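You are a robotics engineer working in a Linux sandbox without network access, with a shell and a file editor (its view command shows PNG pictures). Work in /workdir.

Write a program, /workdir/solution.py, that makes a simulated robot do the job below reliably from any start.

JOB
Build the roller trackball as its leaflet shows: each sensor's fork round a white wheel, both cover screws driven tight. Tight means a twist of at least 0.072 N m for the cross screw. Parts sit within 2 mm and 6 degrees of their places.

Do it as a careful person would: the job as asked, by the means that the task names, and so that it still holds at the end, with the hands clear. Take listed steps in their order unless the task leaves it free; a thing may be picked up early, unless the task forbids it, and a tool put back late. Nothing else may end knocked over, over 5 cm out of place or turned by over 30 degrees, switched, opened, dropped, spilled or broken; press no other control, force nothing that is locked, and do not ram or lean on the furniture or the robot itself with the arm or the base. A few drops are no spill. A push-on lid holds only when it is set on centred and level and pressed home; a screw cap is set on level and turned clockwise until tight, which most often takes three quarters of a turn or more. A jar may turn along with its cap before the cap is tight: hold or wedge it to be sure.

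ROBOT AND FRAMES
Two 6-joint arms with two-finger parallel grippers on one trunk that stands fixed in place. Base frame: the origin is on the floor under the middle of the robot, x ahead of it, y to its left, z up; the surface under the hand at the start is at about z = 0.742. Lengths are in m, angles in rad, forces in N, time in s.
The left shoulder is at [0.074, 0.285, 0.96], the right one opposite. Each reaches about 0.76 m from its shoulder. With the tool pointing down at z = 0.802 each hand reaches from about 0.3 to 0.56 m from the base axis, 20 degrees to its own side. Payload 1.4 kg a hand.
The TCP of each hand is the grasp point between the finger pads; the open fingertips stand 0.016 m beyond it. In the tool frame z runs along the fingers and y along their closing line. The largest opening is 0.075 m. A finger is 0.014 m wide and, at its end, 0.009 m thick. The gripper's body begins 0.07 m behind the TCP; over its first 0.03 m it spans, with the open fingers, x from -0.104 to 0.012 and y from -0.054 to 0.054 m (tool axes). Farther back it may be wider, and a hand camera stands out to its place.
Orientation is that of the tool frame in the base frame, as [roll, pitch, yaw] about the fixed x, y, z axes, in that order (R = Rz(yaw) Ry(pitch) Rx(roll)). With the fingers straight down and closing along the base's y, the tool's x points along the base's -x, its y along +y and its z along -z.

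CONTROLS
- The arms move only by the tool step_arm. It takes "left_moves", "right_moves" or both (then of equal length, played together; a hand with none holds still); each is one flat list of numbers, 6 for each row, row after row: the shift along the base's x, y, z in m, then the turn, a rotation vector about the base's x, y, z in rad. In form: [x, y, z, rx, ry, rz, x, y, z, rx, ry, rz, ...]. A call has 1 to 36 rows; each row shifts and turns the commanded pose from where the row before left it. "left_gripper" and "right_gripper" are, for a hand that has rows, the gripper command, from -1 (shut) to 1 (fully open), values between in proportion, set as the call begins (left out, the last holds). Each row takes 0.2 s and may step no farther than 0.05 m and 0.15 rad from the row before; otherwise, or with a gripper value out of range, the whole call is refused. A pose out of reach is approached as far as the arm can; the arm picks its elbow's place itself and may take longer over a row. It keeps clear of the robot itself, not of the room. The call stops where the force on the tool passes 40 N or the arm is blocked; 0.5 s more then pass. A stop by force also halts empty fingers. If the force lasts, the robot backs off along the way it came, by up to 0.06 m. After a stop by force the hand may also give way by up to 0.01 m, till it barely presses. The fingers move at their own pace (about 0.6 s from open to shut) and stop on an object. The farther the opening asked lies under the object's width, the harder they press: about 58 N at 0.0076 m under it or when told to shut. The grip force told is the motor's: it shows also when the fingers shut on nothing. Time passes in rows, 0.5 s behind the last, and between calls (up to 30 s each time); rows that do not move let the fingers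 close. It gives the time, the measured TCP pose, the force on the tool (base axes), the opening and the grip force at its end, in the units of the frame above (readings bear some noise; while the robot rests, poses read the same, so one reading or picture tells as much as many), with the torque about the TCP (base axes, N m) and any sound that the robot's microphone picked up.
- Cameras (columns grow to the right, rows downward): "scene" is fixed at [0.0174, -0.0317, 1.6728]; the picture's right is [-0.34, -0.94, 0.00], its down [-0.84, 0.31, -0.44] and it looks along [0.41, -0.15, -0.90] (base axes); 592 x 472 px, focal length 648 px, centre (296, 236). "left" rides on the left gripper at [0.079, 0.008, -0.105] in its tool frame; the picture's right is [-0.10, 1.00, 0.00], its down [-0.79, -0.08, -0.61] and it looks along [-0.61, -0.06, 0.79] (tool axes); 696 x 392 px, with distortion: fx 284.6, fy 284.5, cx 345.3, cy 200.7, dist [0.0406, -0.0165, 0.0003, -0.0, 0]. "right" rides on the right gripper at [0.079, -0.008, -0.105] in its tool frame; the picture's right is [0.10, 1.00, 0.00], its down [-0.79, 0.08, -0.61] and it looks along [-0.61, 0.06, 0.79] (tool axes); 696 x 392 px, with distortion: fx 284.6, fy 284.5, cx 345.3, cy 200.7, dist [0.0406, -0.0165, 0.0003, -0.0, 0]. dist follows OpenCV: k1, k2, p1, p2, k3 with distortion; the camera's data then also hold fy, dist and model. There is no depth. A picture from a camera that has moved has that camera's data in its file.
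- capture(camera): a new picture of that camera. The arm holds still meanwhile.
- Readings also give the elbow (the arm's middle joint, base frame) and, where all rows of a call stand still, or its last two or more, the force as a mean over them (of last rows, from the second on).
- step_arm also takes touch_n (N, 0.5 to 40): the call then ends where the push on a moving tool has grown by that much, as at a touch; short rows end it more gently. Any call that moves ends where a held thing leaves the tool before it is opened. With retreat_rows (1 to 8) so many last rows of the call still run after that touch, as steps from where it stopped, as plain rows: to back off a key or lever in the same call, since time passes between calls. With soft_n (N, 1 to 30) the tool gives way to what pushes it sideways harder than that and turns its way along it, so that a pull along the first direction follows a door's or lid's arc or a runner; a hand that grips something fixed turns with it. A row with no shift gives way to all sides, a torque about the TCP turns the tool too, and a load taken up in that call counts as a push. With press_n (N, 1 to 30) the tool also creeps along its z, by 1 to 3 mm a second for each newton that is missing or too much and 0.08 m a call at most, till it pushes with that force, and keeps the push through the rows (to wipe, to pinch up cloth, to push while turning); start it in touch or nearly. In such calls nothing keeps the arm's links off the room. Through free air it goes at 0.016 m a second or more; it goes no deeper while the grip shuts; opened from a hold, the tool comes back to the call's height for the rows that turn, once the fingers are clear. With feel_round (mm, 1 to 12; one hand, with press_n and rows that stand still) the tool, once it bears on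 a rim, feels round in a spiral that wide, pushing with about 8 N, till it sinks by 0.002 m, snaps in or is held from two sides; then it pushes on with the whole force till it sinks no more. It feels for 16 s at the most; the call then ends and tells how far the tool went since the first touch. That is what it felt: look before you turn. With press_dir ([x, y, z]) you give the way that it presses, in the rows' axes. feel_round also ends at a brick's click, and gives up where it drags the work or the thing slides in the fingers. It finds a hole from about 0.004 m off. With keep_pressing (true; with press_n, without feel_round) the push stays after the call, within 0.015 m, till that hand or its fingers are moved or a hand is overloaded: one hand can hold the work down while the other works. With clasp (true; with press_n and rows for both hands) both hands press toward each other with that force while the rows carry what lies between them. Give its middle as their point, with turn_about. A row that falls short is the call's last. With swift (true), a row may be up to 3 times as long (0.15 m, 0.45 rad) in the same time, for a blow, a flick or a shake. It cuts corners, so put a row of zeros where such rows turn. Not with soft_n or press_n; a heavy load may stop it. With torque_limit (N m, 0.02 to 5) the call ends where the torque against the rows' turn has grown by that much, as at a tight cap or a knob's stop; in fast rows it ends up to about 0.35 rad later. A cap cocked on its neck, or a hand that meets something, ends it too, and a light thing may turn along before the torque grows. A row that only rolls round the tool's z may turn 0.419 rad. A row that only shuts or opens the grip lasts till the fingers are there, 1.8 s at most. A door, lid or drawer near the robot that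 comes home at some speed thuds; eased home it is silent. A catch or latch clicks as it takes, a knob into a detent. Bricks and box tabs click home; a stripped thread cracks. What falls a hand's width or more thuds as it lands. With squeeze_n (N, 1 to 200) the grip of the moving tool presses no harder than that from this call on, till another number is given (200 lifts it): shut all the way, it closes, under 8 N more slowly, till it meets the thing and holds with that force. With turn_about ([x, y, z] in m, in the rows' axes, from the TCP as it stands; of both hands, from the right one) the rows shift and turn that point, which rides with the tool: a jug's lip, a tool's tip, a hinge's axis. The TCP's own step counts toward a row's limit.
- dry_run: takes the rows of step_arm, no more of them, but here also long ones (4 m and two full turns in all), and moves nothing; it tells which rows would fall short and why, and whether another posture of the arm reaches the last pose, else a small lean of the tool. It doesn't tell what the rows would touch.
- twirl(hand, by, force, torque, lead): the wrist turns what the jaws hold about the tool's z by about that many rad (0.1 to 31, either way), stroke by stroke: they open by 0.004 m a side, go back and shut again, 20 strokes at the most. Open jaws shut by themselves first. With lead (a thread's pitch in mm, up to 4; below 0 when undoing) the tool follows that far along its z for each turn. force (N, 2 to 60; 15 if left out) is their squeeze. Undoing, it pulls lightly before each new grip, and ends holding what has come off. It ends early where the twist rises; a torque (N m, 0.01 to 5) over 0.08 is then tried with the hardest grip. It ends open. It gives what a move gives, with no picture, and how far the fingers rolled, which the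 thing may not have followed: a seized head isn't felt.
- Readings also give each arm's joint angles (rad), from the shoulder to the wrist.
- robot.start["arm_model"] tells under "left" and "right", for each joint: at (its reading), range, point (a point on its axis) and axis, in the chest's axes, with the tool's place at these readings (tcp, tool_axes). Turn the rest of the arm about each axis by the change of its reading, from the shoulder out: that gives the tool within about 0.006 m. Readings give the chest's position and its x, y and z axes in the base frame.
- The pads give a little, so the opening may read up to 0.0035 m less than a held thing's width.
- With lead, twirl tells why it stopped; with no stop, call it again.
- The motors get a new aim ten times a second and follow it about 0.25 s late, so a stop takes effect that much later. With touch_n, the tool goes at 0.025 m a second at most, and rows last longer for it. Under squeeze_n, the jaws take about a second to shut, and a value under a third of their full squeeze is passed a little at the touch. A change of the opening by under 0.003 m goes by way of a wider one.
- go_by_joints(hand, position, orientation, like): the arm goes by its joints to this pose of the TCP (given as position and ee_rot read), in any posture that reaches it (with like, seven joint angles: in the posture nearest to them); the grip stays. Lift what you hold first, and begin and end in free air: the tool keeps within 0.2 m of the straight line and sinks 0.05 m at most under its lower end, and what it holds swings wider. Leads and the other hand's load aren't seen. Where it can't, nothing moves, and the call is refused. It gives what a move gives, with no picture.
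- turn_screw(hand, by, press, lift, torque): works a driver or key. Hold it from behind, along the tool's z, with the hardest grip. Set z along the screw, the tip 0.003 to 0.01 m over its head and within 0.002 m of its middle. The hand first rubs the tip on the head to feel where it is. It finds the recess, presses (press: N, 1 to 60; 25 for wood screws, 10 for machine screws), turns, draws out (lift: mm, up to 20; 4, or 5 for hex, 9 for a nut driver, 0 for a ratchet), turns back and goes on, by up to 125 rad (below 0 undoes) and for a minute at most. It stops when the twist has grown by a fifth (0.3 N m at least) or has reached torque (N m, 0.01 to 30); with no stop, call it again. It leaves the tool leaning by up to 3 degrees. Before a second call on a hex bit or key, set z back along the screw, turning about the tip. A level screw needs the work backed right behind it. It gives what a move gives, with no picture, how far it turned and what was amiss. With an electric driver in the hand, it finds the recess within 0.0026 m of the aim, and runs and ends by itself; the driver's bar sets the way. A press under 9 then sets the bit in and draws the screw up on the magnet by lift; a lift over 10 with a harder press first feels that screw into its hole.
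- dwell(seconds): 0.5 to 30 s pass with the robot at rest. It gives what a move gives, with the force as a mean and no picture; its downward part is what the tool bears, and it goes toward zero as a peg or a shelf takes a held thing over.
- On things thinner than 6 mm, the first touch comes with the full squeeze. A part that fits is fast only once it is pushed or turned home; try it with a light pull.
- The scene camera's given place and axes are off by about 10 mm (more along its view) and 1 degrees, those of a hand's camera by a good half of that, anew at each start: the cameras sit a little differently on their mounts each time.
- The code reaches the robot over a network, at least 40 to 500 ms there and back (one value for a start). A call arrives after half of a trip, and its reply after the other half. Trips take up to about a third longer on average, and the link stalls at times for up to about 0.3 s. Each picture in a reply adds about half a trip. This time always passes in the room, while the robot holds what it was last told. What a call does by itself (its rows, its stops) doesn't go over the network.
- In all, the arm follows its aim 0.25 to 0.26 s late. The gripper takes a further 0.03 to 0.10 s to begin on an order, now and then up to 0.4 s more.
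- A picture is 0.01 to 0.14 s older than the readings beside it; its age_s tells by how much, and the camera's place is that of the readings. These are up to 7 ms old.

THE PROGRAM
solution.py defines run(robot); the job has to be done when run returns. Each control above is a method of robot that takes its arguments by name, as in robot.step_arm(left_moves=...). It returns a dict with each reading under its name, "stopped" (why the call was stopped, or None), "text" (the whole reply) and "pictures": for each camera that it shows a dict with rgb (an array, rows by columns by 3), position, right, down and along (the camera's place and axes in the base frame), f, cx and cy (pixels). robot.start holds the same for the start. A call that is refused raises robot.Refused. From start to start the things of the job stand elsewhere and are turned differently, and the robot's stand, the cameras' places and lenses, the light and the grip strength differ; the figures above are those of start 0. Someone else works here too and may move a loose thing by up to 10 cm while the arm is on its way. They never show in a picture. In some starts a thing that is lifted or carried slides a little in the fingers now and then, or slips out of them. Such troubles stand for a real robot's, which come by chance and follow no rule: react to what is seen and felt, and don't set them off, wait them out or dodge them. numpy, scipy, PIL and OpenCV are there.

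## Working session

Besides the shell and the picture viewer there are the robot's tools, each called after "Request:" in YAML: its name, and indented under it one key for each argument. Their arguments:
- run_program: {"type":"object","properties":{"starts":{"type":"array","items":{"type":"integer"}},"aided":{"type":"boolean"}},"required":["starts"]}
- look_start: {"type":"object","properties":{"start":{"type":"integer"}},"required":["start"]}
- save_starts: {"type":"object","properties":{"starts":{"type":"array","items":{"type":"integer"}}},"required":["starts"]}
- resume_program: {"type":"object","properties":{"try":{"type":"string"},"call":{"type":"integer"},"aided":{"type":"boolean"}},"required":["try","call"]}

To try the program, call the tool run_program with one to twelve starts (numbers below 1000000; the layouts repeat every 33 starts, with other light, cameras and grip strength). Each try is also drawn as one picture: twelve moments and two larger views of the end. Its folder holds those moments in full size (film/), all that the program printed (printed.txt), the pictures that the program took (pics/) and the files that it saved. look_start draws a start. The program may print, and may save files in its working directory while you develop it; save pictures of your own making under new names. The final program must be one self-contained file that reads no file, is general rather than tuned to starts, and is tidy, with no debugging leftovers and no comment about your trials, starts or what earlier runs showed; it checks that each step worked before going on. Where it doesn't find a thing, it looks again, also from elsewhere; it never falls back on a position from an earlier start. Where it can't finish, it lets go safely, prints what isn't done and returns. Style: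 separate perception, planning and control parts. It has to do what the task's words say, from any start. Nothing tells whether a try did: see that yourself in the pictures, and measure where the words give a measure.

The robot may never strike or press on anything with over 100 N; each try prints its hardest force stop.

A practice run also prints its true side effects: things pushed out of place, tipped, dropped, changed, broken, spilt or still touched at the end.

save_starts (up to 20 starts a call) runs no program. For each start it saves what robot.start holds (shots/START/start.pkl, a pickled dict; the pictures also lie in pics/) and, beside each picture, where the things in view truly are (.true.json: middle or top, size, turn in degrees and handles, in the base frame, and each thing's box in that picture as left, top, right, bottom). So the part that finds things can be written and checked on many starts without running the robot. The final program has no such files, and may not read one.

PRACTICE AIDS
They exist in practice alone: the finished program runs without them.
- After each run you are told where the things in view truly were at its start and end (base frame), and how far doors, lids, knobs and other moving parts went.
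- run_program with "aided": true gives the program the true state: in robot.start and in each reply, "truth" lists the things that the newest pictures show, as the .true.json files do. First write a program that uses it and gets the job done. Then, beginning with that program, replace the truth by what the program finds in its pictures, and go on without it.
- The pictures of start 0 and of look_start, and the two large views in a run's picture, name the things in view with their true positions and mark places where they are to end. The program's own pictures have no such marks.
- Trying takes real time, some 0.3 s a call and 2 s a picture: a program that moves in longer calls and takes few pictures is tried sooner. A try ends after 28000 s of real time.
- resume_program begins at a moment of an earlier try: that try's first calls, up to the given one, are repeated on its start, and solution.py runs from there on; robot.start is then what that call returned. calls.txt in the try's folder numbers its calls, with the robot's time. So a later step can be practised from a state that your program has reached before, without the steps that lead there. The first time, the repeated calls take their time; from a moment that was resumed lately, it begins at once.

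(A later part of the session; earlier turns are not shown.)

View /workdir/tmp/a.png

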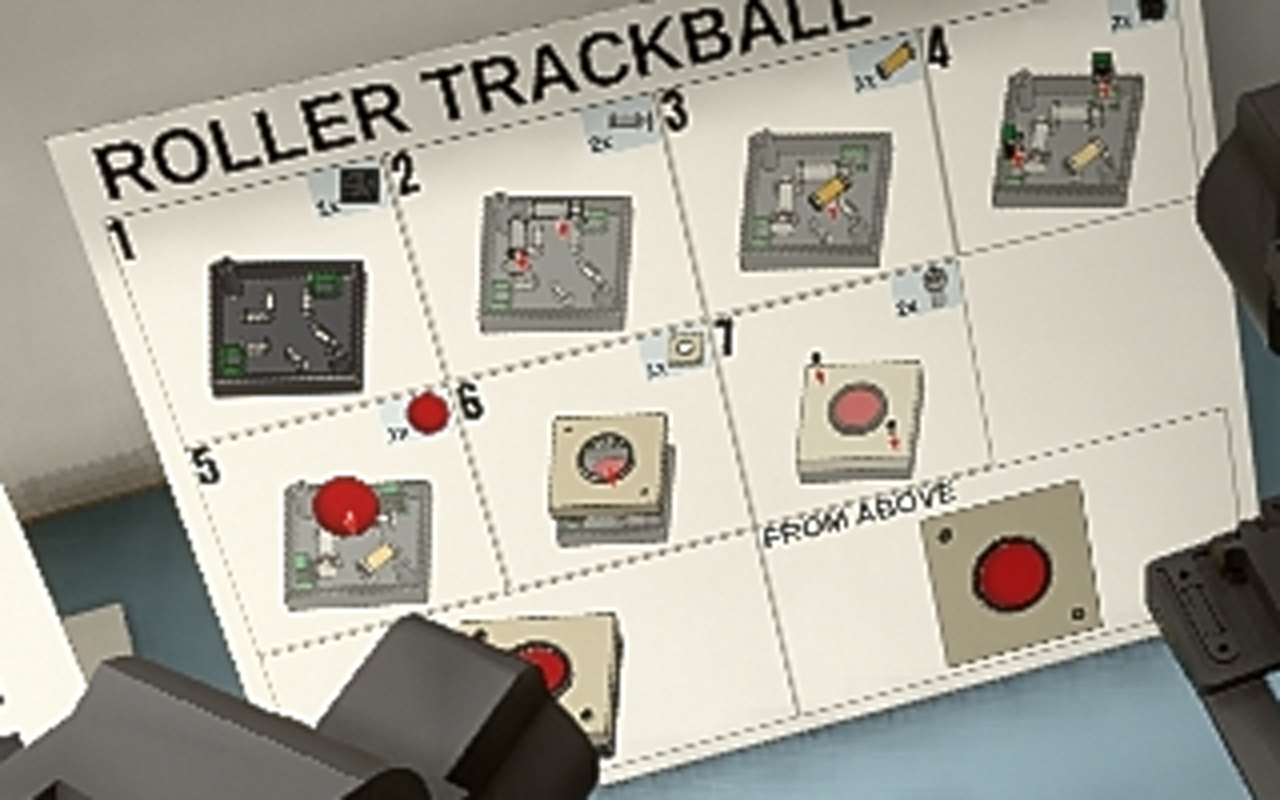

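View /workdir/tmp/b.png

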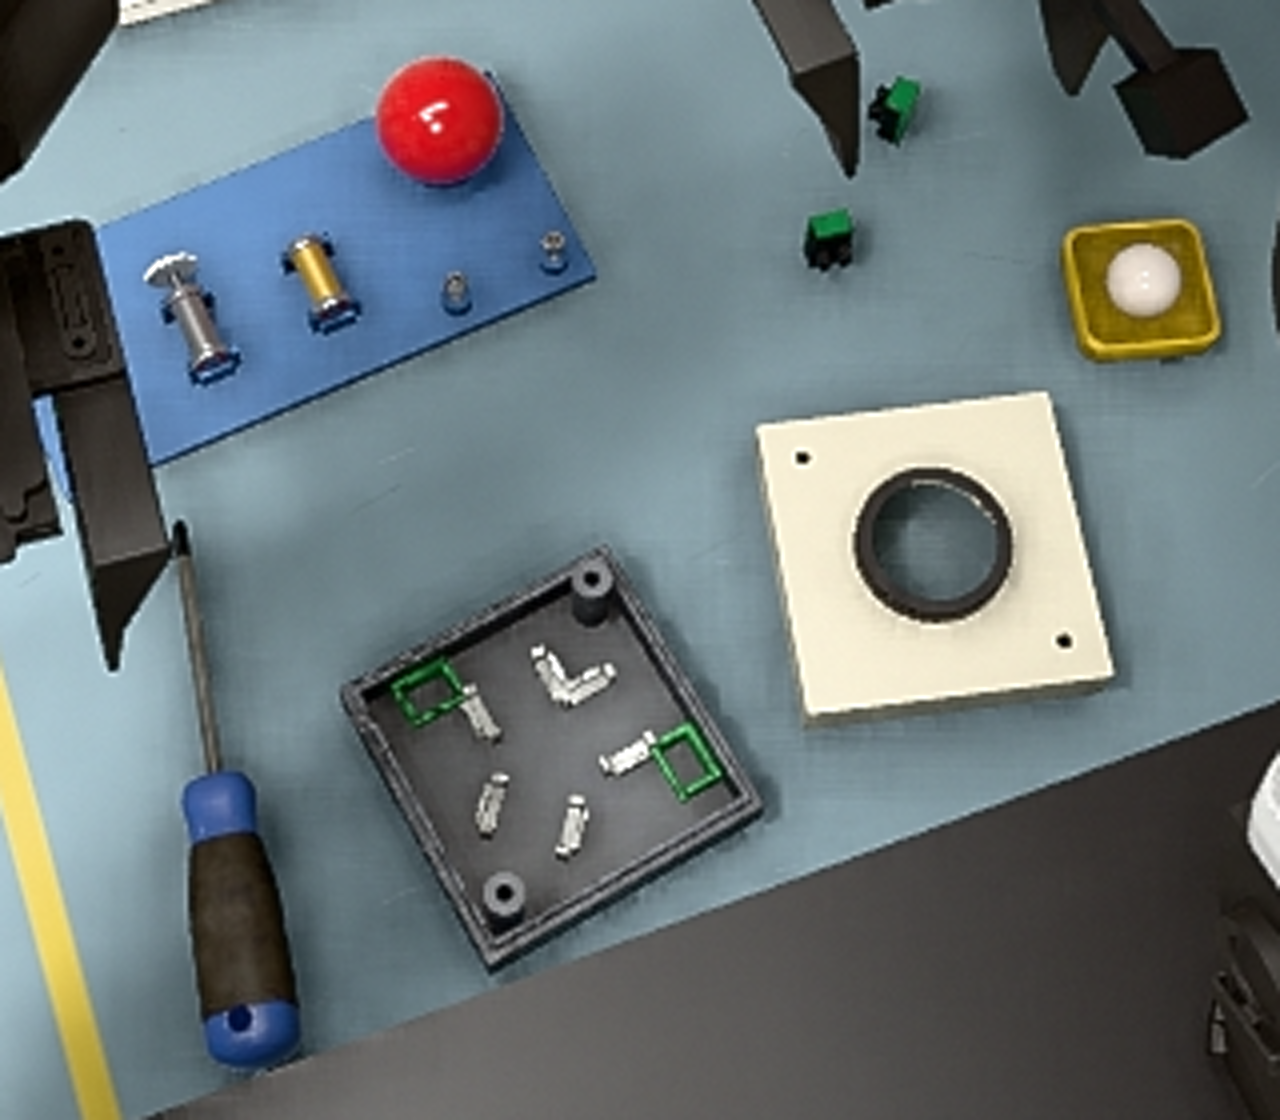

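View /workdir/tmp/m0.png

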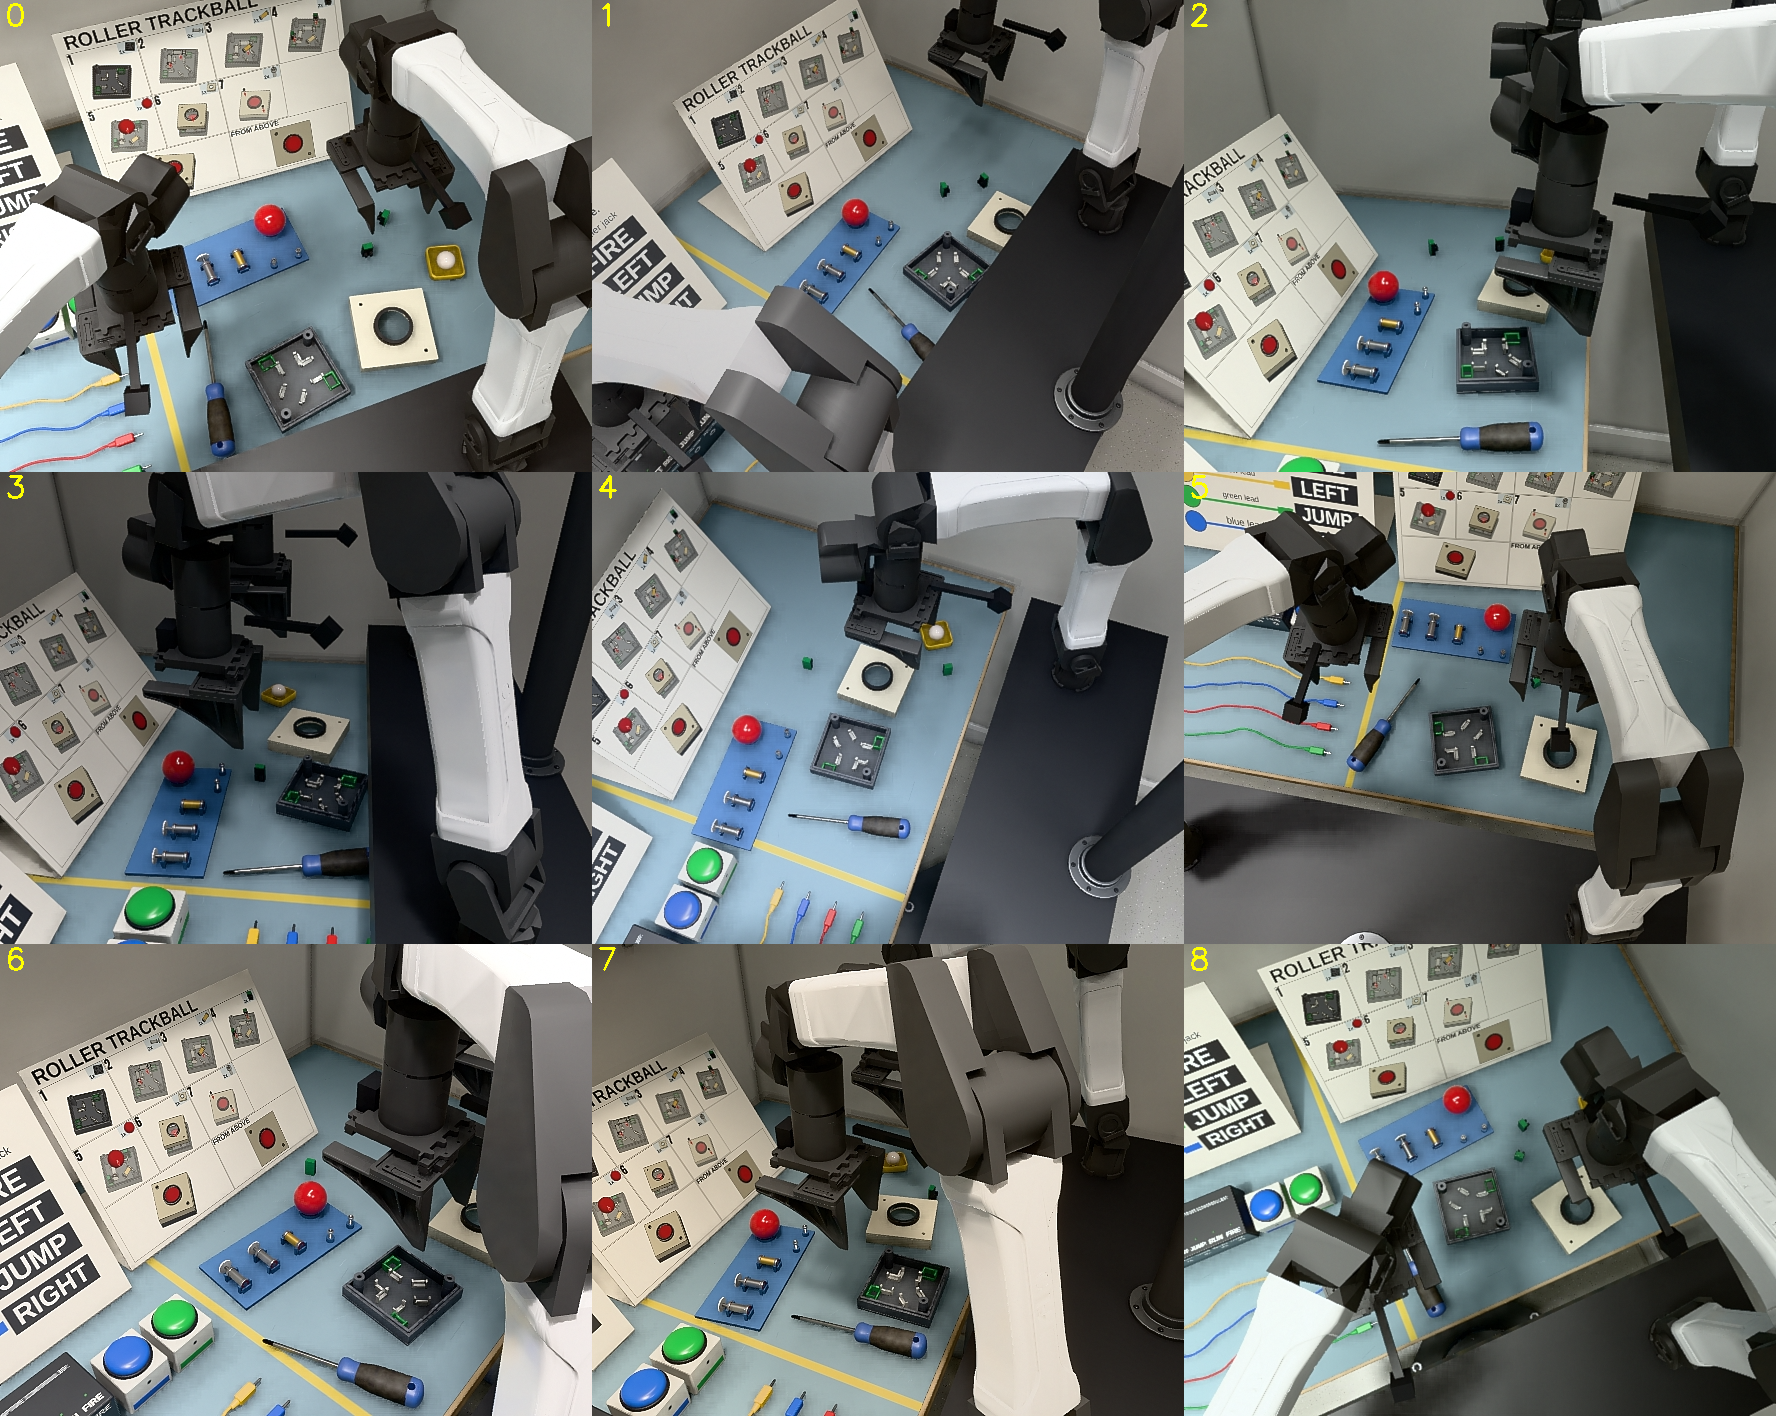

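```bash
cd /workdir; cat > tmp/tab.py <<'E'
import json,pickle,glob,numpy as np
for i in range(33):
    T={}
    for c in ('scene','left','right'):
        for t in json.load(open(f'shots/{i}/pics/000_{c}.true.json'))['things']:
            T[(t['name'],tuple(t['centre']))]=t
    s=pickle.load(open(f'shots/{i}/start.pkl','rb'))
    ab={'trackball housing':'H','encoder roller':'E','brass idler roller':'I','optical fork sensor':'S','red ball':'B','trackball cover':'C','cross screw':'s','blue screwdriver':'D','yellow parts tray':'Y'}
    o=[]
    for n in ab:
        for k,t in T.items():
            if k[0]==n: o.append(f"{ab[n]}({t['centre'][0]*1000:.0f},{t['centre'][1]*1000:.0f},{t['yaw']:.0f})")
    z=[t['foot_top_z'][0] for k,t in T.items() if k[0] in('trackball housing','trackball cover')]
    print(i,z[:1],' '.join(o))
E
python3 tmp/tab.py; python3 - <<'E'
import json,pickle,numpy as np
names={}
for i in range(33):
    s=pickle.load(open(f'/workdir/shots/{i}/start.pkl','rb'))
    p=s['pictures']
    print(i,s['left_position'],s['right_position'],'sc',p['scene']['position'],p['scene']['f'],p['scene']['rgb'].shape[:2],'f',p['right']['f'],p['right']['rgb'].shape[:2],p['right']['dist'][:2],s['chest position'])
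    for c in ('scene','left','right'):
        for t in json.load(open(f'/workdir/shots/{i}/pics/000_{c}.true.json'))['things']:
            names.setdefault(t['name'],set()).add(tuple(t['size']))
for n in names: print(n,names[n])
E
```

```text
0 [0.742] H(252,-121,-170) E(455,3,-85) E(460,-48,-85) I(459,-99,-85) S(405,-294,-95) S(455,-341,134) B(501,-164,95) C(275,-279,-102) s(435,-148,95) s(439,-190,95) D(285,-5,-8) Y(348,-402,75)
1 [0.742] H(244,-144,-12) E(410,21,-88) E(411,-30,-88) I(407,-81,-88) S(296,-361,156) S(345,-303,-42) B(445,-149,92) C(203,-291,180) s(380,-128,92) s(381,-170,92) D(244,-8,-19)
2 [0.742] H(385,-73,-168) E(565,-12,-93) E(563,-63,-93) I(554,-113,-93) S(544,-339,-63) S(423,-369,-156) B(587,-183,87) C(370,-238,172) s(524,-158,87) s(522,-200,87) D(407,72,10) Y(314,-364,73)
3 [0.742] H(227,-23,165) E(418,128,-88) E(420,77,-88) I(416,26,-88) S(431,-201,50) S(331,-58,172) B(455,-41,92) C(261,-181,-106) s(390,-21,92) s(392,-63,92) D(247,123,9)
4 [0.742] H(375,-88,4) E(512,114,-86) E(515,63,-86) I(513,12,-86) S(269,-303,30) S(515,-226,1) B(554,-54,94) C(381,-235,-92) s(488,-37,94) s(491,-78,94) Y(311,-368,123)
5 [0.742] H(321,-67,17) E(526,83,-89) E(527,32,-89) I(523,-19,-89) S(454,-176,133) S(480,-218,-64) B(560,-87,91) C(326,-235,-95) s(497,-108,91) D(330,74,-22) Y(305,-370,119)
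6 [0.742] H(336,-6,-96) E(522,118,-97) E(516,67,-97) I(505,17,-96) S(597,-134,19) S(479,-245,92) B(533,-55,84) C(321,-186,-177) s(472,-26,84) s(467,-67,84) D(331,139,16) Y(330,-322,107)
7 [0.742] H(297,-7,-177) E(507,133,-81) E(515,83,-81) I(517,31,-81) S(518,-137,-39) S(337,-252,-87) B(564,-30,99) C(361,-157,-167) s(497,-19,99) s(504,-60,99) D(329,98,5) Y(453,-329,122)
8 [0.742] H(375,-112,80) E(511,3,-85) E(516,-48,-85) I(515,-99,-85) S(425,-228,44) S(473,-258,13) B(557,-164,95) C(297,-277,10) s(495,-190,95) D(328,18,5) Y(454,-393,83)
9 [0.742] H(364,-132,-180) E(523,-22,-91) E(522,-73,-91) I(515,-124,-91) S(471,-323,10) S(561,-308,146) B(550,-193,89) C(343,-284,-75) s(486,-170,89) s(485,-212,89) D(338,6,16)
10 [0.742] H(298,-96,95) E(482,-14,-96) E(477,-65,-96) I(466,-115,-96) S(450,-265,101) S(425,-338,-49) B(495,-187,84) C(288,-243,-92) s(434,-159,84) s(430,-201,84) D(284,43,-8)
11 [0.742] H(525,-326,118) E(537,23,-96) E(531,-28,-96) I(520,-78,-96) S(341,-16,-149) S(318,-71,-42) B(542,-137,-101) C(393,-175,-90) s(487,-121,84) s(482,-163,84) D(389,121,-5) Y(318,-316,106)
12 [0.742] H(265,-109,-91) E(404,-45,-90) E(404,-96,-90) I(398,-147,-90) S(301,-289,-68) S(312,-348,-19) B(434,-216,90) C(206,-267,78) s(370,-194,90) s(370,-236,90) D(287,33,9)
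13 [0.742] H(301,-74,-154) E(483,111,-89) E(484,60,-89) I(479,9,-89) S(451,-321,-109) S(463,-259,4) B(516,-59,91) C(265,-234,-103) s(451,-38,91) s(452,-80,91) Y(305,-365,87)
14 [0.742] H(369,-85,97) E(555,8,-92) E(554,-43,-92) I(546,-94,-92) S(464,-133,134) S(611,-256,-114) B(580,-164,88) C(347,-233,103) s(516,-140,88) s(515,-181,88) D(378,27,1) Y(484,-300,121)
15 [0.742] H(386,-14,-91) E(527,63,-91) E(526,12,-91) I(519,-39,-91) S(543,136,39) S(563,-272,56) B(553,-108,89) C(367,-194,-93) s(490,-85,89) s(489,-127,89) D(337,92,-2)
16 [0.742] H(253,-10,2) E(461,95,-88) E(463,44,-88) I(459,-7,-88) S(412,154,46) S(188,-134,-34) B(497,-74,92) C(320,-191,-87) s(432,-54,92) s(434,-96,92) D(283,110,16)
17 [0.742] H(363,-61,-83) E(564,39,-90) E(564,-12,-90) I(559,-63,-89) S(477,-110,-115) S(436,-391,-172) B(595,-131,91) C(378,-224,-67) s(531,-110,91) s(532,-152,91) D(388,39,0) Y(352,-343,87)
18 [0.742] H(313,-21,-112) E(529,118,-87) E(532,67,-87) I(528,15,-87) S(531,-197,153) S(431,-326,-177) B(568,-51,93) C(376,-171,-84) s(503,-32,93) s(505,-74,93) D(362,126,-9) Y(270,-309,96)
19 [0.742] H(313,-24,-1) E(508,106,-91) E(507,55,-91) I(500,5,-91) S(594,-120,7) S(607,-238,89) B(534,-65,89) C(453,-231,-135) s(471,-41,89) s(470,-83,89) Y(292,-293,70)
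20 [0.742] H(318,-102,94) E(513,-20,-84) E(518,-71,-84) I(517,-122,-84) S(369,-440,109) S(541,-280,76) B(560,-187,96) C(337,-260,56) s(498,-213,96) D(339,25,0) Y(264,-390,83)
21 [0.742] H(304,-28,156) E(461,99,-87) E(464,48,-87) I(460,-3,-87) S(542,194,-127) S(533,-150,170) B(500,-69,93) C(317,-182,-89) s(435,-51,93) s(437,-93,93) D(296,106,-7)
22 [0.742] H(276,-20,0) E(439,147,-92) E(437,96,-92) I(429,45,-92) S(330,-192,47) S(458,-236,-59) B(463,-24,88) C(215,-179,179) s(400,0,88) s(398,-42,88) D(241,110,-11)
23 [0.742] H(317,-24,-43) E(511,67,-82) E(518,17,-82) I(519,-35,-82) S(434,45,-159) S(424,-20,-161) B(563,-98,98) C(335,-201,92) s(497,-84,98) s(503,-126,98) D(334,103,5)
24 [0.742] H(226,-97,22) E(430,76,-90) E(430,25,-90) I(425,-26,-90) S(214,-256,-109) S(428,-166,-171) B(461,-94,90) C(365,-302,138) s(397,-72,90) s(397,-114,90) D(245,35,-12)
25 [0.742] H(336,-76,-66) E(563,69,-92) E(561,18,-92) I(553,-33,-92) S(441,-75,128) S(549,-330,-16) B(586,-102,-99) C(413,-232,-93) s(523,-78,88) s(521,-120,88) D(383,42,1)
26 [0.742] H(261,-7,98) E(479,61,-92) E(477,10,-92) I(469,-40,-92) S(365,-20,21) S(480,-331,106) B(502,-110,88) C(292,-179,-93) s(439,-86,88) s(437,-128,88) D(285,136,1) Y(370,-302,124)
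27 [0.742] H(306,-23,118) E(524,32,-90) E(524,-19,-90) I(517,-70,-90) S(423,-93,13) S(442,40,-14) B(553,-138,90) C(362,-186,-95) s(489,-116,90) s(489,-158,90) D(388,124,-10) Y(310,-326,75)
28 [0.742] H(312,-23,-92) E(451,163,-87) E(454,113,-87) I(451,61,-87) S(512,-218,-133) S(526,-116,78) B(491,-5,93) C(324,-174,-110) s(425,13,93) s(428,-29,93) D(285,101,-4) Y(304,-301,85)
29 [0.742] H(341,-11,82) E(527,167,-90) E(527,116,-90) I(521,65,-90) S(524,-204,140) S(498,-327,-174) B(556,-4,90) C(391,-159,174) s(492,19,90) s(492,-23,90) D(359,86,1) Y(287,-242,90)
30 [0.742] H(304,-57,-14) E(502,134,-89) E(503,83,-89) I(498,32,-89) S(448,-106,-59) S(263,-226,-125) B(535,-35,91) C(492,-225,-87) s(471,-15,91) s(471,-57,91) D(326,114,-25) Y(362,-296,95)
31 [0.742] H(330,-34,12) E(538,65,-96) E(532,14,-96) I(521,-36,-96) S(432,-70,-166) S(583,-204,-180) B(549,-108,84) C(354,-201,-91) s(488,-79,84) s(483,-121,84) D(348,98,3) Y(379,-324,73)
32 [0.742] H(335,-34,-84) E(507,117,-84) E(512,67,-84) I(512,15,-84) S(479,-148,-16) S(257,-153,-109) B(555,-49,96) C(350,-198,-92) s(489,-34,96) s(493,-76,96) D(337,70,-2) Y(368,-312,97)
0 [0.2717, 0.0312, 0.9658] [0.3525, -0.2926, 0.9633] sc [ 0.0174 -0.0317  1.6728] 648.4 (472, 592) f 284.6 (392, 696) [ 0.0406 -0.0165] [-0.0, -0.0, 0.9601]
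1 [0.3123, 0.3627, 0.9619] [0.3169, -0.3796, 0.9629] sc [-0.0432  0.4306  1.6313] 621.0 (472, 592) f 284.6 (392, 696) [ 0.0406 -0.0165] [-0.0, 0.0001, 0.9599]
2 [0.2702, 0.045, 0.9646] [0.2971, -0.2603, 0.9631] sc [0.296  0.5208 1.3358] 571.1 (472, 592) f 284.6 (392, 696) [ 0.0406 -0.0165] [0.0, -0.0001, 0.9601]
3 [0.316, 0.1032, 0.9628] [0.2978, -0.1498, 0.986] sc [0.2001 0.6379 1.308 ] 555.7 (472, 592) f 284.6 (392, 696) [ 0.0406 -0.0165] [0.0, 0.0, 0.96]
4 [0.2871, 0.4203, 0.9607] [0.2868, -0.1747, 1.0224] sc [0.1632 0.3192 1.7887] 648.4 (472, 592) f 284.6 (392, 696) [ 0.0406 -0.0165] [0.0001, -0.0002, 0.9601]
5 [0.3197, 0.101, 0.9642] [0.3455, -0.1942, 0.9628] sc [ 0.0797 -0.1285  1.6685] 538.8 (472, 592) f 284.6 (392, 696) [ 0.0406 -0.0165] [0.0003, 0.0001, 0.9601]
6 [0.2556, 0.0921, 1.0142] [0.3356, -0.2116, 0.9603] sc [0.079  0.5065 1.4187] 648.4 (472, 592) f 284.6 (392, 696) [ 0.0406 -0.0165] [-0.0001, 0.0001, 0.96]
7 [0.3186, 0.1028, 0.9641] [0.3479, -0.1896, 0.963] sc [0.0932 0.5751 1.3752] 547.3 (472, 592) f 284.6 (392, 696) [ 0.0406 -0.0165] [0.0001, 0.0002, 0.9599]
8 [0.2706, 0.0327, 0.9922] [0.2895, -0.273, 0.9845] sc [ 0.2429 -0.0674  1.6708] 533.4 (472, 592) f 284.6 (392, 696) [ 0.0406 -0.0165] [0.0, 0.0001, 0.96]
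9 [0.2713, 0.0284, 0.9651] [0.277, -0.2828, 0.962] sc [0.2648 0.5142 1.3204] 593.3 (472, 592) f 284.6 (392, 696) [ 0.0406 -0.0165] [-0.0, 0.0001, 0.96]
10 [0.2729, 0.0025, 0.9666] [0.3126, -0.2407, 1.0147] sc [0.0192 0.9408 1.2268] 648.4 (472, 592) f 284.6 (392, 696) [ 0.0406 -0.0165] [0.0001, 0.0001, 0.96]
11 [0.2693, 0.0482, 0.9652] [0.295, -0.2632, 0.9629] sc [0.1905 0.5144 1.4109] 648.4 (472, 592) f 284.6 (392, 696) [ 0.0406 -0.0165] [0.0, 0.0, 0.9599]
12 [0.2686, -0.0266, 0.9635] [0.2678, -0.2915, 1.0155] sc [ 0.1054 -0.052   1.6716] 533.3 (472, 592) f 284.6 (392, 696) [ 0.0406 -0.0165] [0.0002, 0.0001, 0.9598]
13 [0.2882, 0.4181, 0.9614] [0.3393, -0.2749, 0.9634] sc [0.0384 0.264  1.7756] 648.4 (472, 592) f 284.6 (392, 696) [ 0.0406 -0.0165] [-0.0002, -0.0, 0.9598]
14 [0.2634, 0.0642, 1.0086] [0.3511, -0.2611, 0.9634] sc [0.3185 0.5327 1.3425] 616.0 (472, 592) f 284.6 (392, 696) [ 0.0406 -0.0165] [0.0, -0.0001, 0.9599]
15 [0.3528, 0.176, 0.9611] [0.3085, -0.1267, 0.9601] sc [0.2212 0.0072 1.6818] 522.5 (472, 592) f 284.6 (392, 696) [ 0.0406 -0.0165] [0.0, 0.0001, 0.9598]
16 [0.307, 0.1321, 0.9635] [0.3051, -0.1319, 1.0089] sc [0.2514 0.6566 1.3105] 648.4 (472, 592) f 284.6 (392, 696) [ 0.0406 -0.0165] [0.0, 0.0, 0.96]
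17 [0.2675, 0.0616, 0.9634] [0.3562, -0.2291, 0.963] sc [0.3068 0.2798 1.5724] 550.9 (472, 592) f 284.6 (392, 696) [ 0.0406 -0.0165] [-0.0001, 0.0001, 0.9601]
18 [0.3171, 0.1075, 0.9869] [0.3318, -0.2181, 0.9596] sc [0.2236 0.6668 1.1613] 648.4 (472, 592) f 284.6 (392, 696) [ 0.0406 -0.0165] [-0.0, -0.0, 0.96]
19 [0.2729, 0.4449, 0.9614] [0.3001, -0.1468, 0.9632] sc [0.0852 0.2391 1.7518] 648.4 (472, 592) f 284.6 (392, 696) [ 0.0406 -0.0165] [0.0001, -0.0, 0.96]
20 [0.2707, 0.0062, 0.9598] [0.2984, -0.3076, 0.9636] sc [ 0.055  -0.2085  2.05  ] 648.4 (472, 592) f 284.6 (392, 696) [ 0.0406 -0.0165] [-0.0, 0.0001, 0.9598]
21 [0.301, 0.1424, 0.9627] [0.3118, -0.1142, 0.9638] sc [0.2302 0.7178 1.1729] 648.4 (472, 592) f 284.6 (392, 696) [ 0.0406 -0.0165] [0.0001, 0.0, 0.96]
22 [0.3037, 0.1335, 0.9638] [0.2492, -0.106, 1.0172] sc [0.0136 0.6621 1.1222] 648.4 (472, 592) f 284.6 (392, 696) [ 0.0406 -0.0165] [-0.0002, 0.0002, 0.96]
23 [0.2603, 0.0896, 0.997] [0.3018, -0.1441, 1.0074] sc [0.1372 0.5843 1.307 ] 648.4 (472, 592) f 284.6 (392, 696) [ 0.0406 -0.0165] [0.0, -0.0001, 0.9601]
24 [0.2666, 0.0489, 0.9665] [0.2998, -0.2579, 1.0019] sc [-0.5608  1.5829  1.6404] 648.4 (472, 592) f 284.6 (392, 696) [ 0.0406 -0.0165] [0.0001, -0.0001, 0.96]
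25 [0.2691, 0.0502, 0.9647] [0.3256, -0.2207, 0.9629] sc [0.2727 0.4934 1.4693] 648.4 (472, 592) f 284.6 (392, 696) [ 0.0406 -0.0165] [0.0001, 0.0, 0.9599]
26 [0.2624, 0.066, 0.9946] [0.3486, -0.1888, 0.9632] sc [0.1544 0.5593 1.3377] 648.4 (472, 592) f 284.6 (392, 696) [ 0.0406 -0.0165] [0.0002, 0.0002, 0.9601]
27 [0.3193, 0.1017, 0.9651] [0.3498, -0.1851, 0.9633] sc [ 0.2028 -0.0462  1.7046] 490.2 (472, 592) f 284.6 (392, 696) [ 0.0406 -0.0165] [0.0001, 0.0002, 0.9598]
28 [0.3166, 0.1, 0.9617] [0.3401, -0.1979, 0.9606] sc [0.1261 0.6792 1.189 ] 648.4 (472, 592) f 284.6 (392, 696) [ 0.0406 -0.0165] [-0.0, -0.0, 0.9601]
29 [0.2684, 0.4548, 0.9923] [0.3108, -0.12, 0.9637] sc [0.1515 0.2503 1.7767] 648.4 (472, 592) f 284.6 (392, 696) [ 0.0406 -0.0165] [-0.0001, 0.0001, 0.9599]
30 [0.2573, 0.0842, 1.0098] [0.3076, -0.1307, 0.9972] sc [-0.052   0.6177  1.1396] 648.4 (472, 592) f 284.6 (392, 696) [ 0.0406 -0.0165] [0.0002, -0.0, 0.96]
31 [0.3212, 0.0961, 0.9647] [0.3551, -0.2452, 0.9632] sc [ 0.1263 -0.1789  1.6767] 554.3 (472, 592) f 284.6 (392, 696) [ 0.0406 -0.0165] [-0.0001, 0.0, 0.9599]
32 [0.2744, 0.4445, 1.0016] [0.351, -0.1843, 0.9633] sc [0.1785 0.2289 1.7845] 648.4 (472, 592) f 284.6 (392, 696) [ 0.0406 -0.0165] [0.0, -0.0002, 0.96]
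trackball housing {(0.112, 0.112, 0.041)}
encoder roller {(0.021, 0.021, 0.044)}
brass idler roller {(0.015, 0.015, 0.032)}
optical fork sensor {(0.016, 0.016, 0.028)}
red ball {(0.051, 0.051, 0.051)}
trackball cover {(0.112, 0.112, 0.031)}
cross screw {(0.009, 0.009, 0.02)}
blue screwdriver {(0.204, 0.034, 0.031)}
white trackball {(0.028, 0.028, 0.028)}
blue plug {(0.012, 0.012, 0.05)}
red plug {(0.012, 0.012, 0.05)}
yellow parts tray {(0.054, 0.054, 0.016)}
yellow plug {(0.012, 0.012, 0.05)}
wiring chart {(0.42, 0.193, 0.265)}
trackball leaflet {(0.42, 0.193, 0.265)}
roller rest {(0.224, 0.104, 0.019)}
green plug {(0.012, 0.012, 0.05)}
```

Request:
look_start:
  start: 11

```text
time: 0.0
left_position: [0.2693, 0.0482, 0.9652]
left_ee_rot: [-3.14, 0.014, 3.126]
left_force: [0.9, 0.0, -0.3]
left_moment: [-0.01, 0.0, 0.0]
left_width: 0.0749
left_finger_force: 0.1
left_joint angles: [0.789, 0.319, 0.0, 1.511, 1.3, 1.58, 0.771]
left_elbow: [0.1315, 0.23, 1.21]
right_position: [0.295, -0.2632, 0.9629]
right_ee_rot: [3.138, 0.005, -3.133]
right_force: [0.5, -0.4, -0.4]
right_moment: [0.03, 0.03, -0.01]
right_width: 0.075
right_finger_force: 0.1
right_joint angles: [0.129, 0.035, 0.0, 1.859, 1.243, 1.567, 0.12]
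right_elbow: [0.0887, -0.2983, 1.2226]
chest position: [0.0, 0.0, 0.9599]
chest axes: [[1.0, 0.0, 0.0], [0.0, 1.0, 0.0], [0.0, 0.0, 1.0]]
pictures: runs/003_start11/pics/000_scene.png, runs/003_start11/pics/000_right.png, runs/003_start11/pics/000_left.png
```

```bash
cd /workdir; cat > solution.py <<'E'
import numpy as np, pickle, os, time, sys
from scipy.spatial.transform import Rotation as Rot

def pose(r,h):
    return np.array(r[h+'_position']), Rot.from_euler('xyz',r[h+'_ee_rot']).as_matrix()
def down(yaw=0,pitch=0):
    return Rot.from_euler('z',yaw,degrees=True).as_matrix()@Rot.from_euler('y',pitch,degrees=True).as_matrix()@np.diag([-1.,1,-1])
def run(robot):
    print(os.getcwd(), os.listdir('.'), sys.version, os.cpu_count())
    print([a for a in dir(robot) if not a.startswith('_')])
    r=robot.start
    print(r.get('truth'))
    cmd={h:pose(r,h) for h in('left','right')}
    log=[]
    def go(h,p,R,**kw):
        p0,R0=cmd[h]; dp=np.array(p)-p0; rv=Rot.from_matrix(R@R0.T).as_rotvec()
        n=int(max(np.linalg.norm(dp)/0.03,np.linalg.norm(rv)/0.12))+1
        t=time.time()
        r=robot.step_arm(**{h+'_moves':[float(x) for x in np.r_[dp/n,rv/n]]*n+[0.]*12},**kw)
        cmd[h]=(np.array(p),R)
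        pm,Rm=pose(r,h)
        print(h,'cmd',np.round(p,4),'err',np.round((pm-p)*1000,1),np.round(np.degrees(Rot.from_matrix(Rm@R.T).as_rotvec()),2),list(r['pictures']),r['stopped'],'t',r['time'],round(time.time()-t,2))
        log.append(r)
        return r
    r=go('left',[0.3,0.35,0.96],down())
    print(r['text'],r.keys())
    r=robot.capture(camera='scene'); print(r['text'],r.keys())
    for p,y,pi in [([0.45,-0.15,0.93],0,-30),([0.47,-0.05,0.90],10,-35),([0.47,-0.2,0.90],0,-35),([0.46,-0.05,0.85],0,0),([0.46,-0.05,0.80],0,0),([0.45,-0.16,0.83],0,0),([0.42,-0.294,0.80],0,0),([0.30,-0.28,0.83],0,0),([0.28,-0.12,0.85],0,0),([0.27,-0.12,0.815],0,0),([0.252,-0.121,0.815],90,0)]:
        r=go('right',p,down(y,pi))
        r=robot.capture(camera='right'); log.append(r)
    pickle.dump(log,open('log.pkl','wb'))
E
```

```text
(no output)
```

Request:
run_program:
  starts: [0]
  aided: true

```text
start 0: the program ran to its end; ended at 32 s after 24 calls; force stops 0; side effects: none; picture: runs/004_start0/film.png
truly, at the start (base frame, m): trackball housing middle [0.252, -0.121, 0.762], turned -170.0 degrees; encoder roller middle [0.455, 0.003, 0.76], turned -85.0 degrees; encoder roller middle [0.46, -0.048, 0.76], turned -85.0 degrees; brass idler roller middle [0.459, -0.099, 0.76], turned -85.0 degrees; optical fork sensor middle [0.405, -0.294, 0.756], turned -95.0 degrees; optical fork sensor middle [0.455, -0.341, 0.756], turned 134.0 degrees; red ball middle [0.501, -0.164, 0.775], turned 95.0 degrees; trackball cover middle [0.275, -0.279, 0.757], turned -102.0 degrees; cross screw middle [0.435, -0.148, 0.758], turned 95.0 degrees; cross screw middle [0.439, -0.19, 0.758], turned 95.0 degrees; blue screwdriver middle [0.285, -0.005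, 0.757], turned -8.0 degrees; white trackball middle [0.348, -0.402, 0.76], turned 75.0 degrees; blue plug middle [0.298, 0.131, 0.748], turned -90.0 degrees; red plug middle [0.253, 0.131, 0.748], turned -90.0 degrees; yellow parts tray middle [0.348, -0.402, 0.75], turned 75.0 degrees; yellow plug middle [0.343, 0.131, 0.748], turned -90.0 degrees
truly, at the end (base frame, m): trackball housing middle [0.252, -0.121, 0.762], turned -170.0 degrees; encoder roller middle [0.455, 0.003, 0.76], turned -85.0 degrees; encoder roller middle [0.46, -0.048, 0.76], turned -85.0 degrees; brass idler roller middle [0.459, -0.099, 0.76], turned -85.0 degrees; optical fork sensor middle [0.405, -0.294, 0.756], turned -95.0 degrees; optical fork sensor middle [0.455, -0.341, 0.756], turned 134.0 degrees; red ball middle [0.501, -0.164, 0.775], turned 95.0 degrees; trackball cover middle [0.275, -0.279, 0.757], turned -102.0 degrees; cross screw middle [0.435, -0.148, 0.758], turned 95.0 degrees; cross screw middle [0.439, -0.19, 0.758], turned 95.0 degrees; blue screwdriver middle [0.285, -0.005, 0.757], turned -8.0 degrees; roller rest middle [0.47, -0.088, 0.751], turned -85.0 degrees; red plug middle [0.253, 0.131, 0.748], turned -90.0 degrees; blue plug middle [0.298, 0.131, 0.748], turned -90.0 degrees; green plug middle [0.208, 0.131, 0.748], turned -90.0 degrees; yellow plug middle [0.343, 0.131, 0.748], turned -90.0 degrees
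.012, 0.05], 'yaw': -90.0, 'tilt': 90, 'foot_top_z': [0.742, 0.754]}]
left cmd [0.3  0.35 0.96] err [-4.5  2.5  2. ] [0.49 0.8  0.49] [] None t 3.5 1.8
time: 3.5
left_position: [0.2955, 0.3525, 0.962]
left_ee_rot: [3.133, -0.014, -3.133]
left_force: [-1.6, -0.3, -1.6]
left_mean force: [-1.4, 0.14, -1.03]
left_moment: [0.02, 0.01, 0.0]
left_width: 0.0749
left_finger_force: 0.1
left_joint angles: [-0.18, 0.063, 0.0, 1.836, 1.257, 1.583, -0.171]
left_elbow: [0.0949, 0.3046, 1.2226]
right_position: [0.3526, -0.2927, 0.9633]
right_ee_rot: [3.128, 0.0, -3.133]
right_force: [-0.2, -0.3, 0.4]
right_mean force: [0.05, -0.04, -0.02]
right_moment: [0.0, 0.0, 0.0]
right_width: 0.075
right_finger_force: 0.1
right_joint angles: [0.016, 0.248, 0.0, 1.614, 1.281, 1.557, 0.007]
right_elbow: [0.1456, -0.2989, 1.215]
left joints allow a turn about the tool's z of: [1.92, -2.269]
chest position: [-0.0, -0.0, 0.9601]
chest axes: [[1.0, 0.0, 0.0], [0.0, 1.0, 0.0], [0.0, 0.0, 1.0]] dict_keys(['stopped', 'text', 'time', 'left_position', 'left_ee_rot', 'left_force', 'left_mean force', 'left_moment', 'left_width', 'left_finger_force', 'left_joint angles', 'left_elbow', 'right_position', 'right_ee_rot', 'right_force', 'right_mean force', 'right_moment', 'right_width', 'right_finger_force', 'right_joint angles', 'right_elbow', "left joints allow a turn about the tool's z of", 'chest position', 'chest axes', 'truth', 'pictures'])
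taken dict_keys(['stopped', 'text', 'taken', 'truth', 'pictures'])
right cmd [ 0.45 -0.15  0.93] err [-0.1  1.2 11.2] [ 0.73 -0.71  1.03] [] None t 6.1 1.43
right cmd [ 0.47 -0.05  0.9 ] err [-4.2 -2.9  0.1] [ 0.14  1.01 -0.01] [] None t 8.3 1.33
right cmd [ 0.47 -0.2   0.9 ] err [ 0.1 -0.2 -8.1] [-0.5   1.08 -0.84] [] None t 11.0 1.54
right cmd [ 0.46 -0.05  0.85] err [ 3.5 -3.6  4.9] [-0.37 -1.09  0.72] [] None t 13.7 1.46
right cmd [ 0.46 -0.05  0.8 ] err [ 3.7 -2.4  5.7] [-0.6  -0.69  0.49] [] None t 15.5 1.19
right cmd [ 0.45 -0.16  0.83] err [ -3.1  -1.7 -12.4] [-1.17  1.5  -0.59] [] None t 17.8 1.32
right cmd [ 0.42  -0.294  0.8  ] err [-3.1 -2.  -8.7] [-0.6   1.72 -0.6 ] [] None t 20.2 1.34
right cmd [ 0.3  -0.28  0.83] err [-0.6 -4.2 -2.5] [-0.61  0.92  0.33] [] None t 22.7 1.18
right cmd [ 0.28 -0.12  0.85] err [ 1.4 -1.6  4. ] [ 0.21 -0.69  0.72] [] None t 25.3 1.68
right cmd [ 0.27  -0.12   0.815] err [5.  0.1 8. ] [ 0.32 -0.92  0.32] [] None t 27.3 0.89
right cmd [ 0.252 -0.121  0.815] err [ 1.7 -2.3 -2. ] [-1.08  0.68 -1.39] [] None t 31.5 2.81
```

```bash
cd /workdir; ls -R runs/004_start0 | head -60; head -c 1500 runs/004_start0/printed.txt; echo; head -5 runs/004_start0/calls.txt | cut -c1-400
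```

```text
runs/004_start0:
calls.txt
film
film.png
log.pkl
pics
printed.txt
solution.py

runs/004_start0/film:
00_0s.png
01_4s.png
02_4s.png
03_11s.png
04_11s.png
05_18s.png
06_18s.png
07_26s.png
08_26s.png
09_32s.png
10_32s.png
11_32s.png

runs/004_start0/pics:
000_left.json
000_left.png
000_right.json
000_right.png
000_scene.json
000_scene.png
002_scene.json
002_scene.png
004_right.json
004_right.png
006_right.json
006_right.png
009_right.json
009_right.png
011_right.json
011_right.png
013_right.json
013_right.png
016_right.json
016_right.png
018_right.json
018_right.png
020_right.json
020_right.png
023_right.json
023_right.png
025_right.json
025_right.png
028_right.json
028_right.png
/workdir/runs/004_start0 ['.link', 'solution.py', 'printed.txt', 'pics'] 3.13.15 (main, Aug  5 2026, 12:25:43) [GCC 15.3.0] 2
['Refused', 'start']
[{'name': 'trackball housing', 'centre': [0.252, -0.121, 0.762], 'size': [0.112, 0.112, 0.041], 'yaw': -170.0, 'tilt': 0, 'foot_top_z': [0.742, 0.783]}, {'name': 'encoder roller', 'centre': [0.455, 0.003, 0.76], 'size': [0.021, 0.021, 0.044], 'yaw': -85.0, 'tilt': 90, 'foot_top_z': [0.749, 0.771]}, {'name': 'encoder roller', 'centre': [0.46, -0.048, 0.76], 'size': [0.021, 0.021, 0.044], 'yaw': -85.0, 'tilt': 90, 'foot_top_z': [0.749, 0.771]}, {'name': 'brass idler roller', 'centre': [0.459, -0.099, 0.76], 'size': [0.015, 0.015, 0.032], 'yaw': -85.0, 'tilt': 90, 'foot_top_z': [0.752, 0.768]}, {'name': 'optical fork sensor', 'centre': [0.405, -0.294, 0.756], 'size': [0.016, 0.016, 0.028], 'yaw': -95.0, 'tilt': 0, 'foot_top_z': [0.742, 0.77]}, {'name': 'optical fork sensor', 'centre': [0.455, -0.341, 0.756], 'size': [0.016, 0.016, 0.028], 'yaw': 134.0, 'tilt': 0, 'foot_top_z': [0.742, 0.77]}, {'name': 'red ball', 'centre': [0.501, -0.164, 0.775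], 'size': [0.051, 0.051, 0.051], 'yaw': 95.0, 'tilt': 0, 'foot_top_z': [0.75, 0.801]}, {'name': 'trackball cover', 'centre': [0.275, -0.279, 0.757], 'size': [0.112, 0.112, 0.031], 'yaw': -102.0, 'tilt': 0, 'foot_top_z': [0.742, 0.773]}, {'name': 'cross screw', 'centre': [0.435, -0.148, 0.758], 'size': [0.009, 0.009, 0.02], 'yaw': 95.0, 'tilt': 0, 'foot_top_z': [0.748, 0.768]}, {'name': 'cross s
1 3.5 s step_arm
2 3.7 s capture
3 6.1 s step_arm
4 6.3 s capture
5 8.3 s step_arm
```

View /workdir/runs/004_start0/film.png

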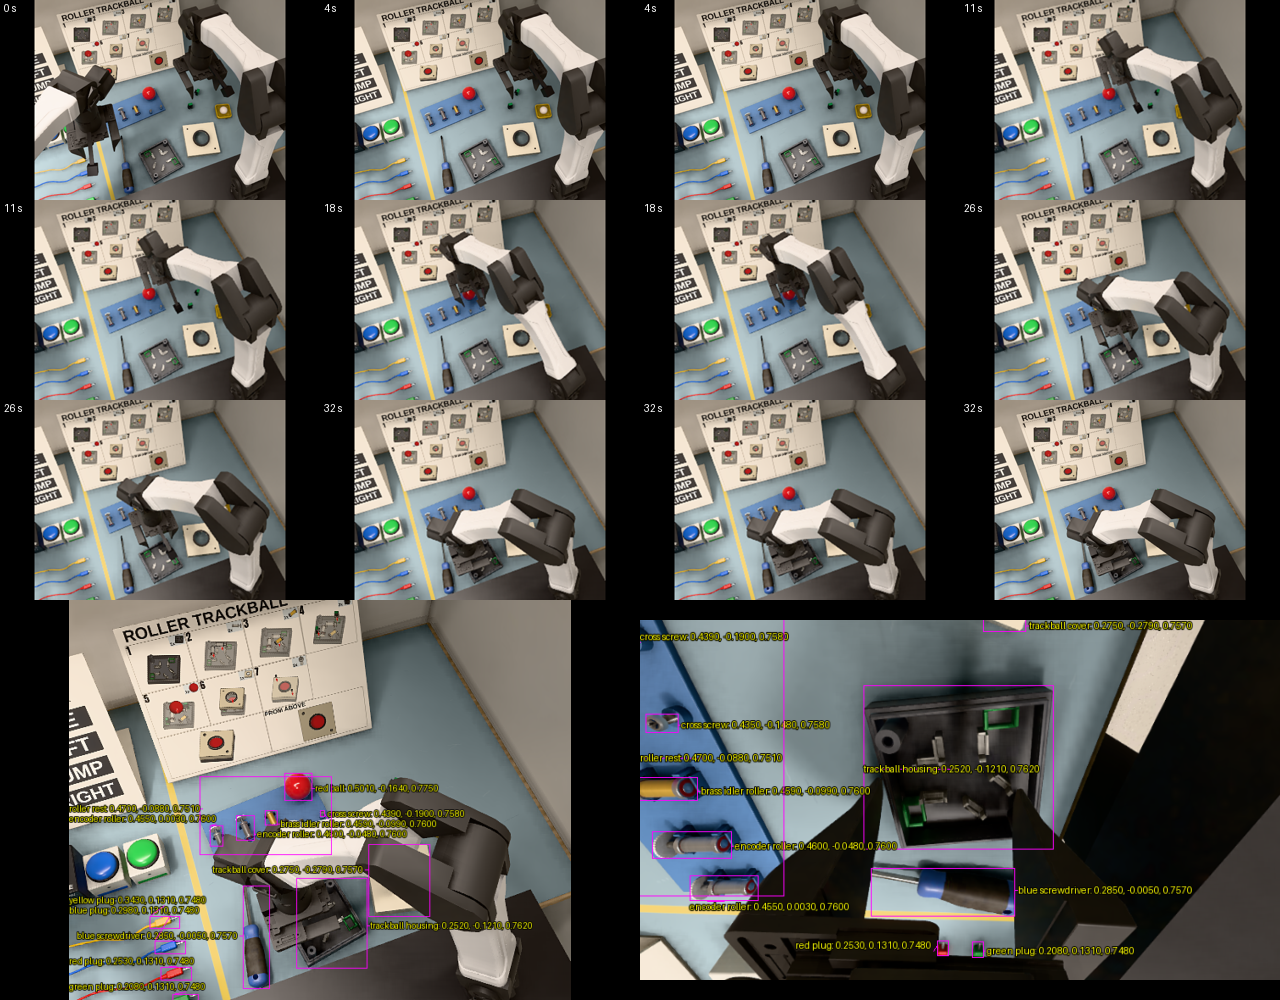

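```bash
cd /workdir; cat > tmp/mont.py <<'E'
import cv2,sys,numpy as np,os
def mont(files,out,cols=2,scale=1.0,crop=None,gamma=1.0):
    ims=[]
    for f in files:
        m=cv2.imread(f) if isinstance(f,str) else f
        if crop: m=m[crop[1]:crop[3],crop[0]:crop[2]]
        if gamma!=1: m=(255*(m/255.)**gamma).astype(np.uint8)
        m=cv2.resize(m,None,fx=scale,fy=scale,interpolation=cv2.INTER_CUBIC if scale>=1 else cv2.INTER_AREA)
        if isinstance(f,str): cv2.putText(m,os.path.basename(f)[:-4],(3,14),0,0.5,(0,255,255),1)
        ims.append(m)
    H=max(m.shape[0] for m in ims);W=max(m.shape[1] for m in ims)
    ims=[cv2.copyMakeBorder(m,0,H-m.shape[0],0,W-m.shape[1],0) for m in ims]
    while len(ims)%cols: ims.append(np.zeros_like(ims[0]))
    cv2.imwrite(out,np.vstack([np.hstack(ims[i:i+cols]) for i in range(0,len(ims),cols)]))
if __name__=='__main__':
    import argparse
    a=argparse.ArgumentParser();a.add_argument('f',nargs='+');a.add_argument('-c',type=int,default=2);a.add_argument('-s',type=float,default=1);a.add_argument('-o',default='/workdir/tmp/a.png');a.add_argument('-r',type=int,nargs=4);a.add_argument('-g',type=float,default=1)
    a=a.parse_args();mont(a.f,a.o,a.c,a.s,a.r,a.g)
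E
P=runs/004_start0/pics; python3 tmp/mont.py $P/004_right.png $P/006_right.png $P/009_right.png $P/011_right.png $P/013_right.png $P/016_right.png  $P/018_right.png $P/020_right.png; python3 tmp/mont.py $P/023_right.png $P/025_right.png $P/028_right.png -c 2 -s 2.5 -r 160 0 520 260 -o tmp/b.png -g 0.7
```

```text
(no output)
```

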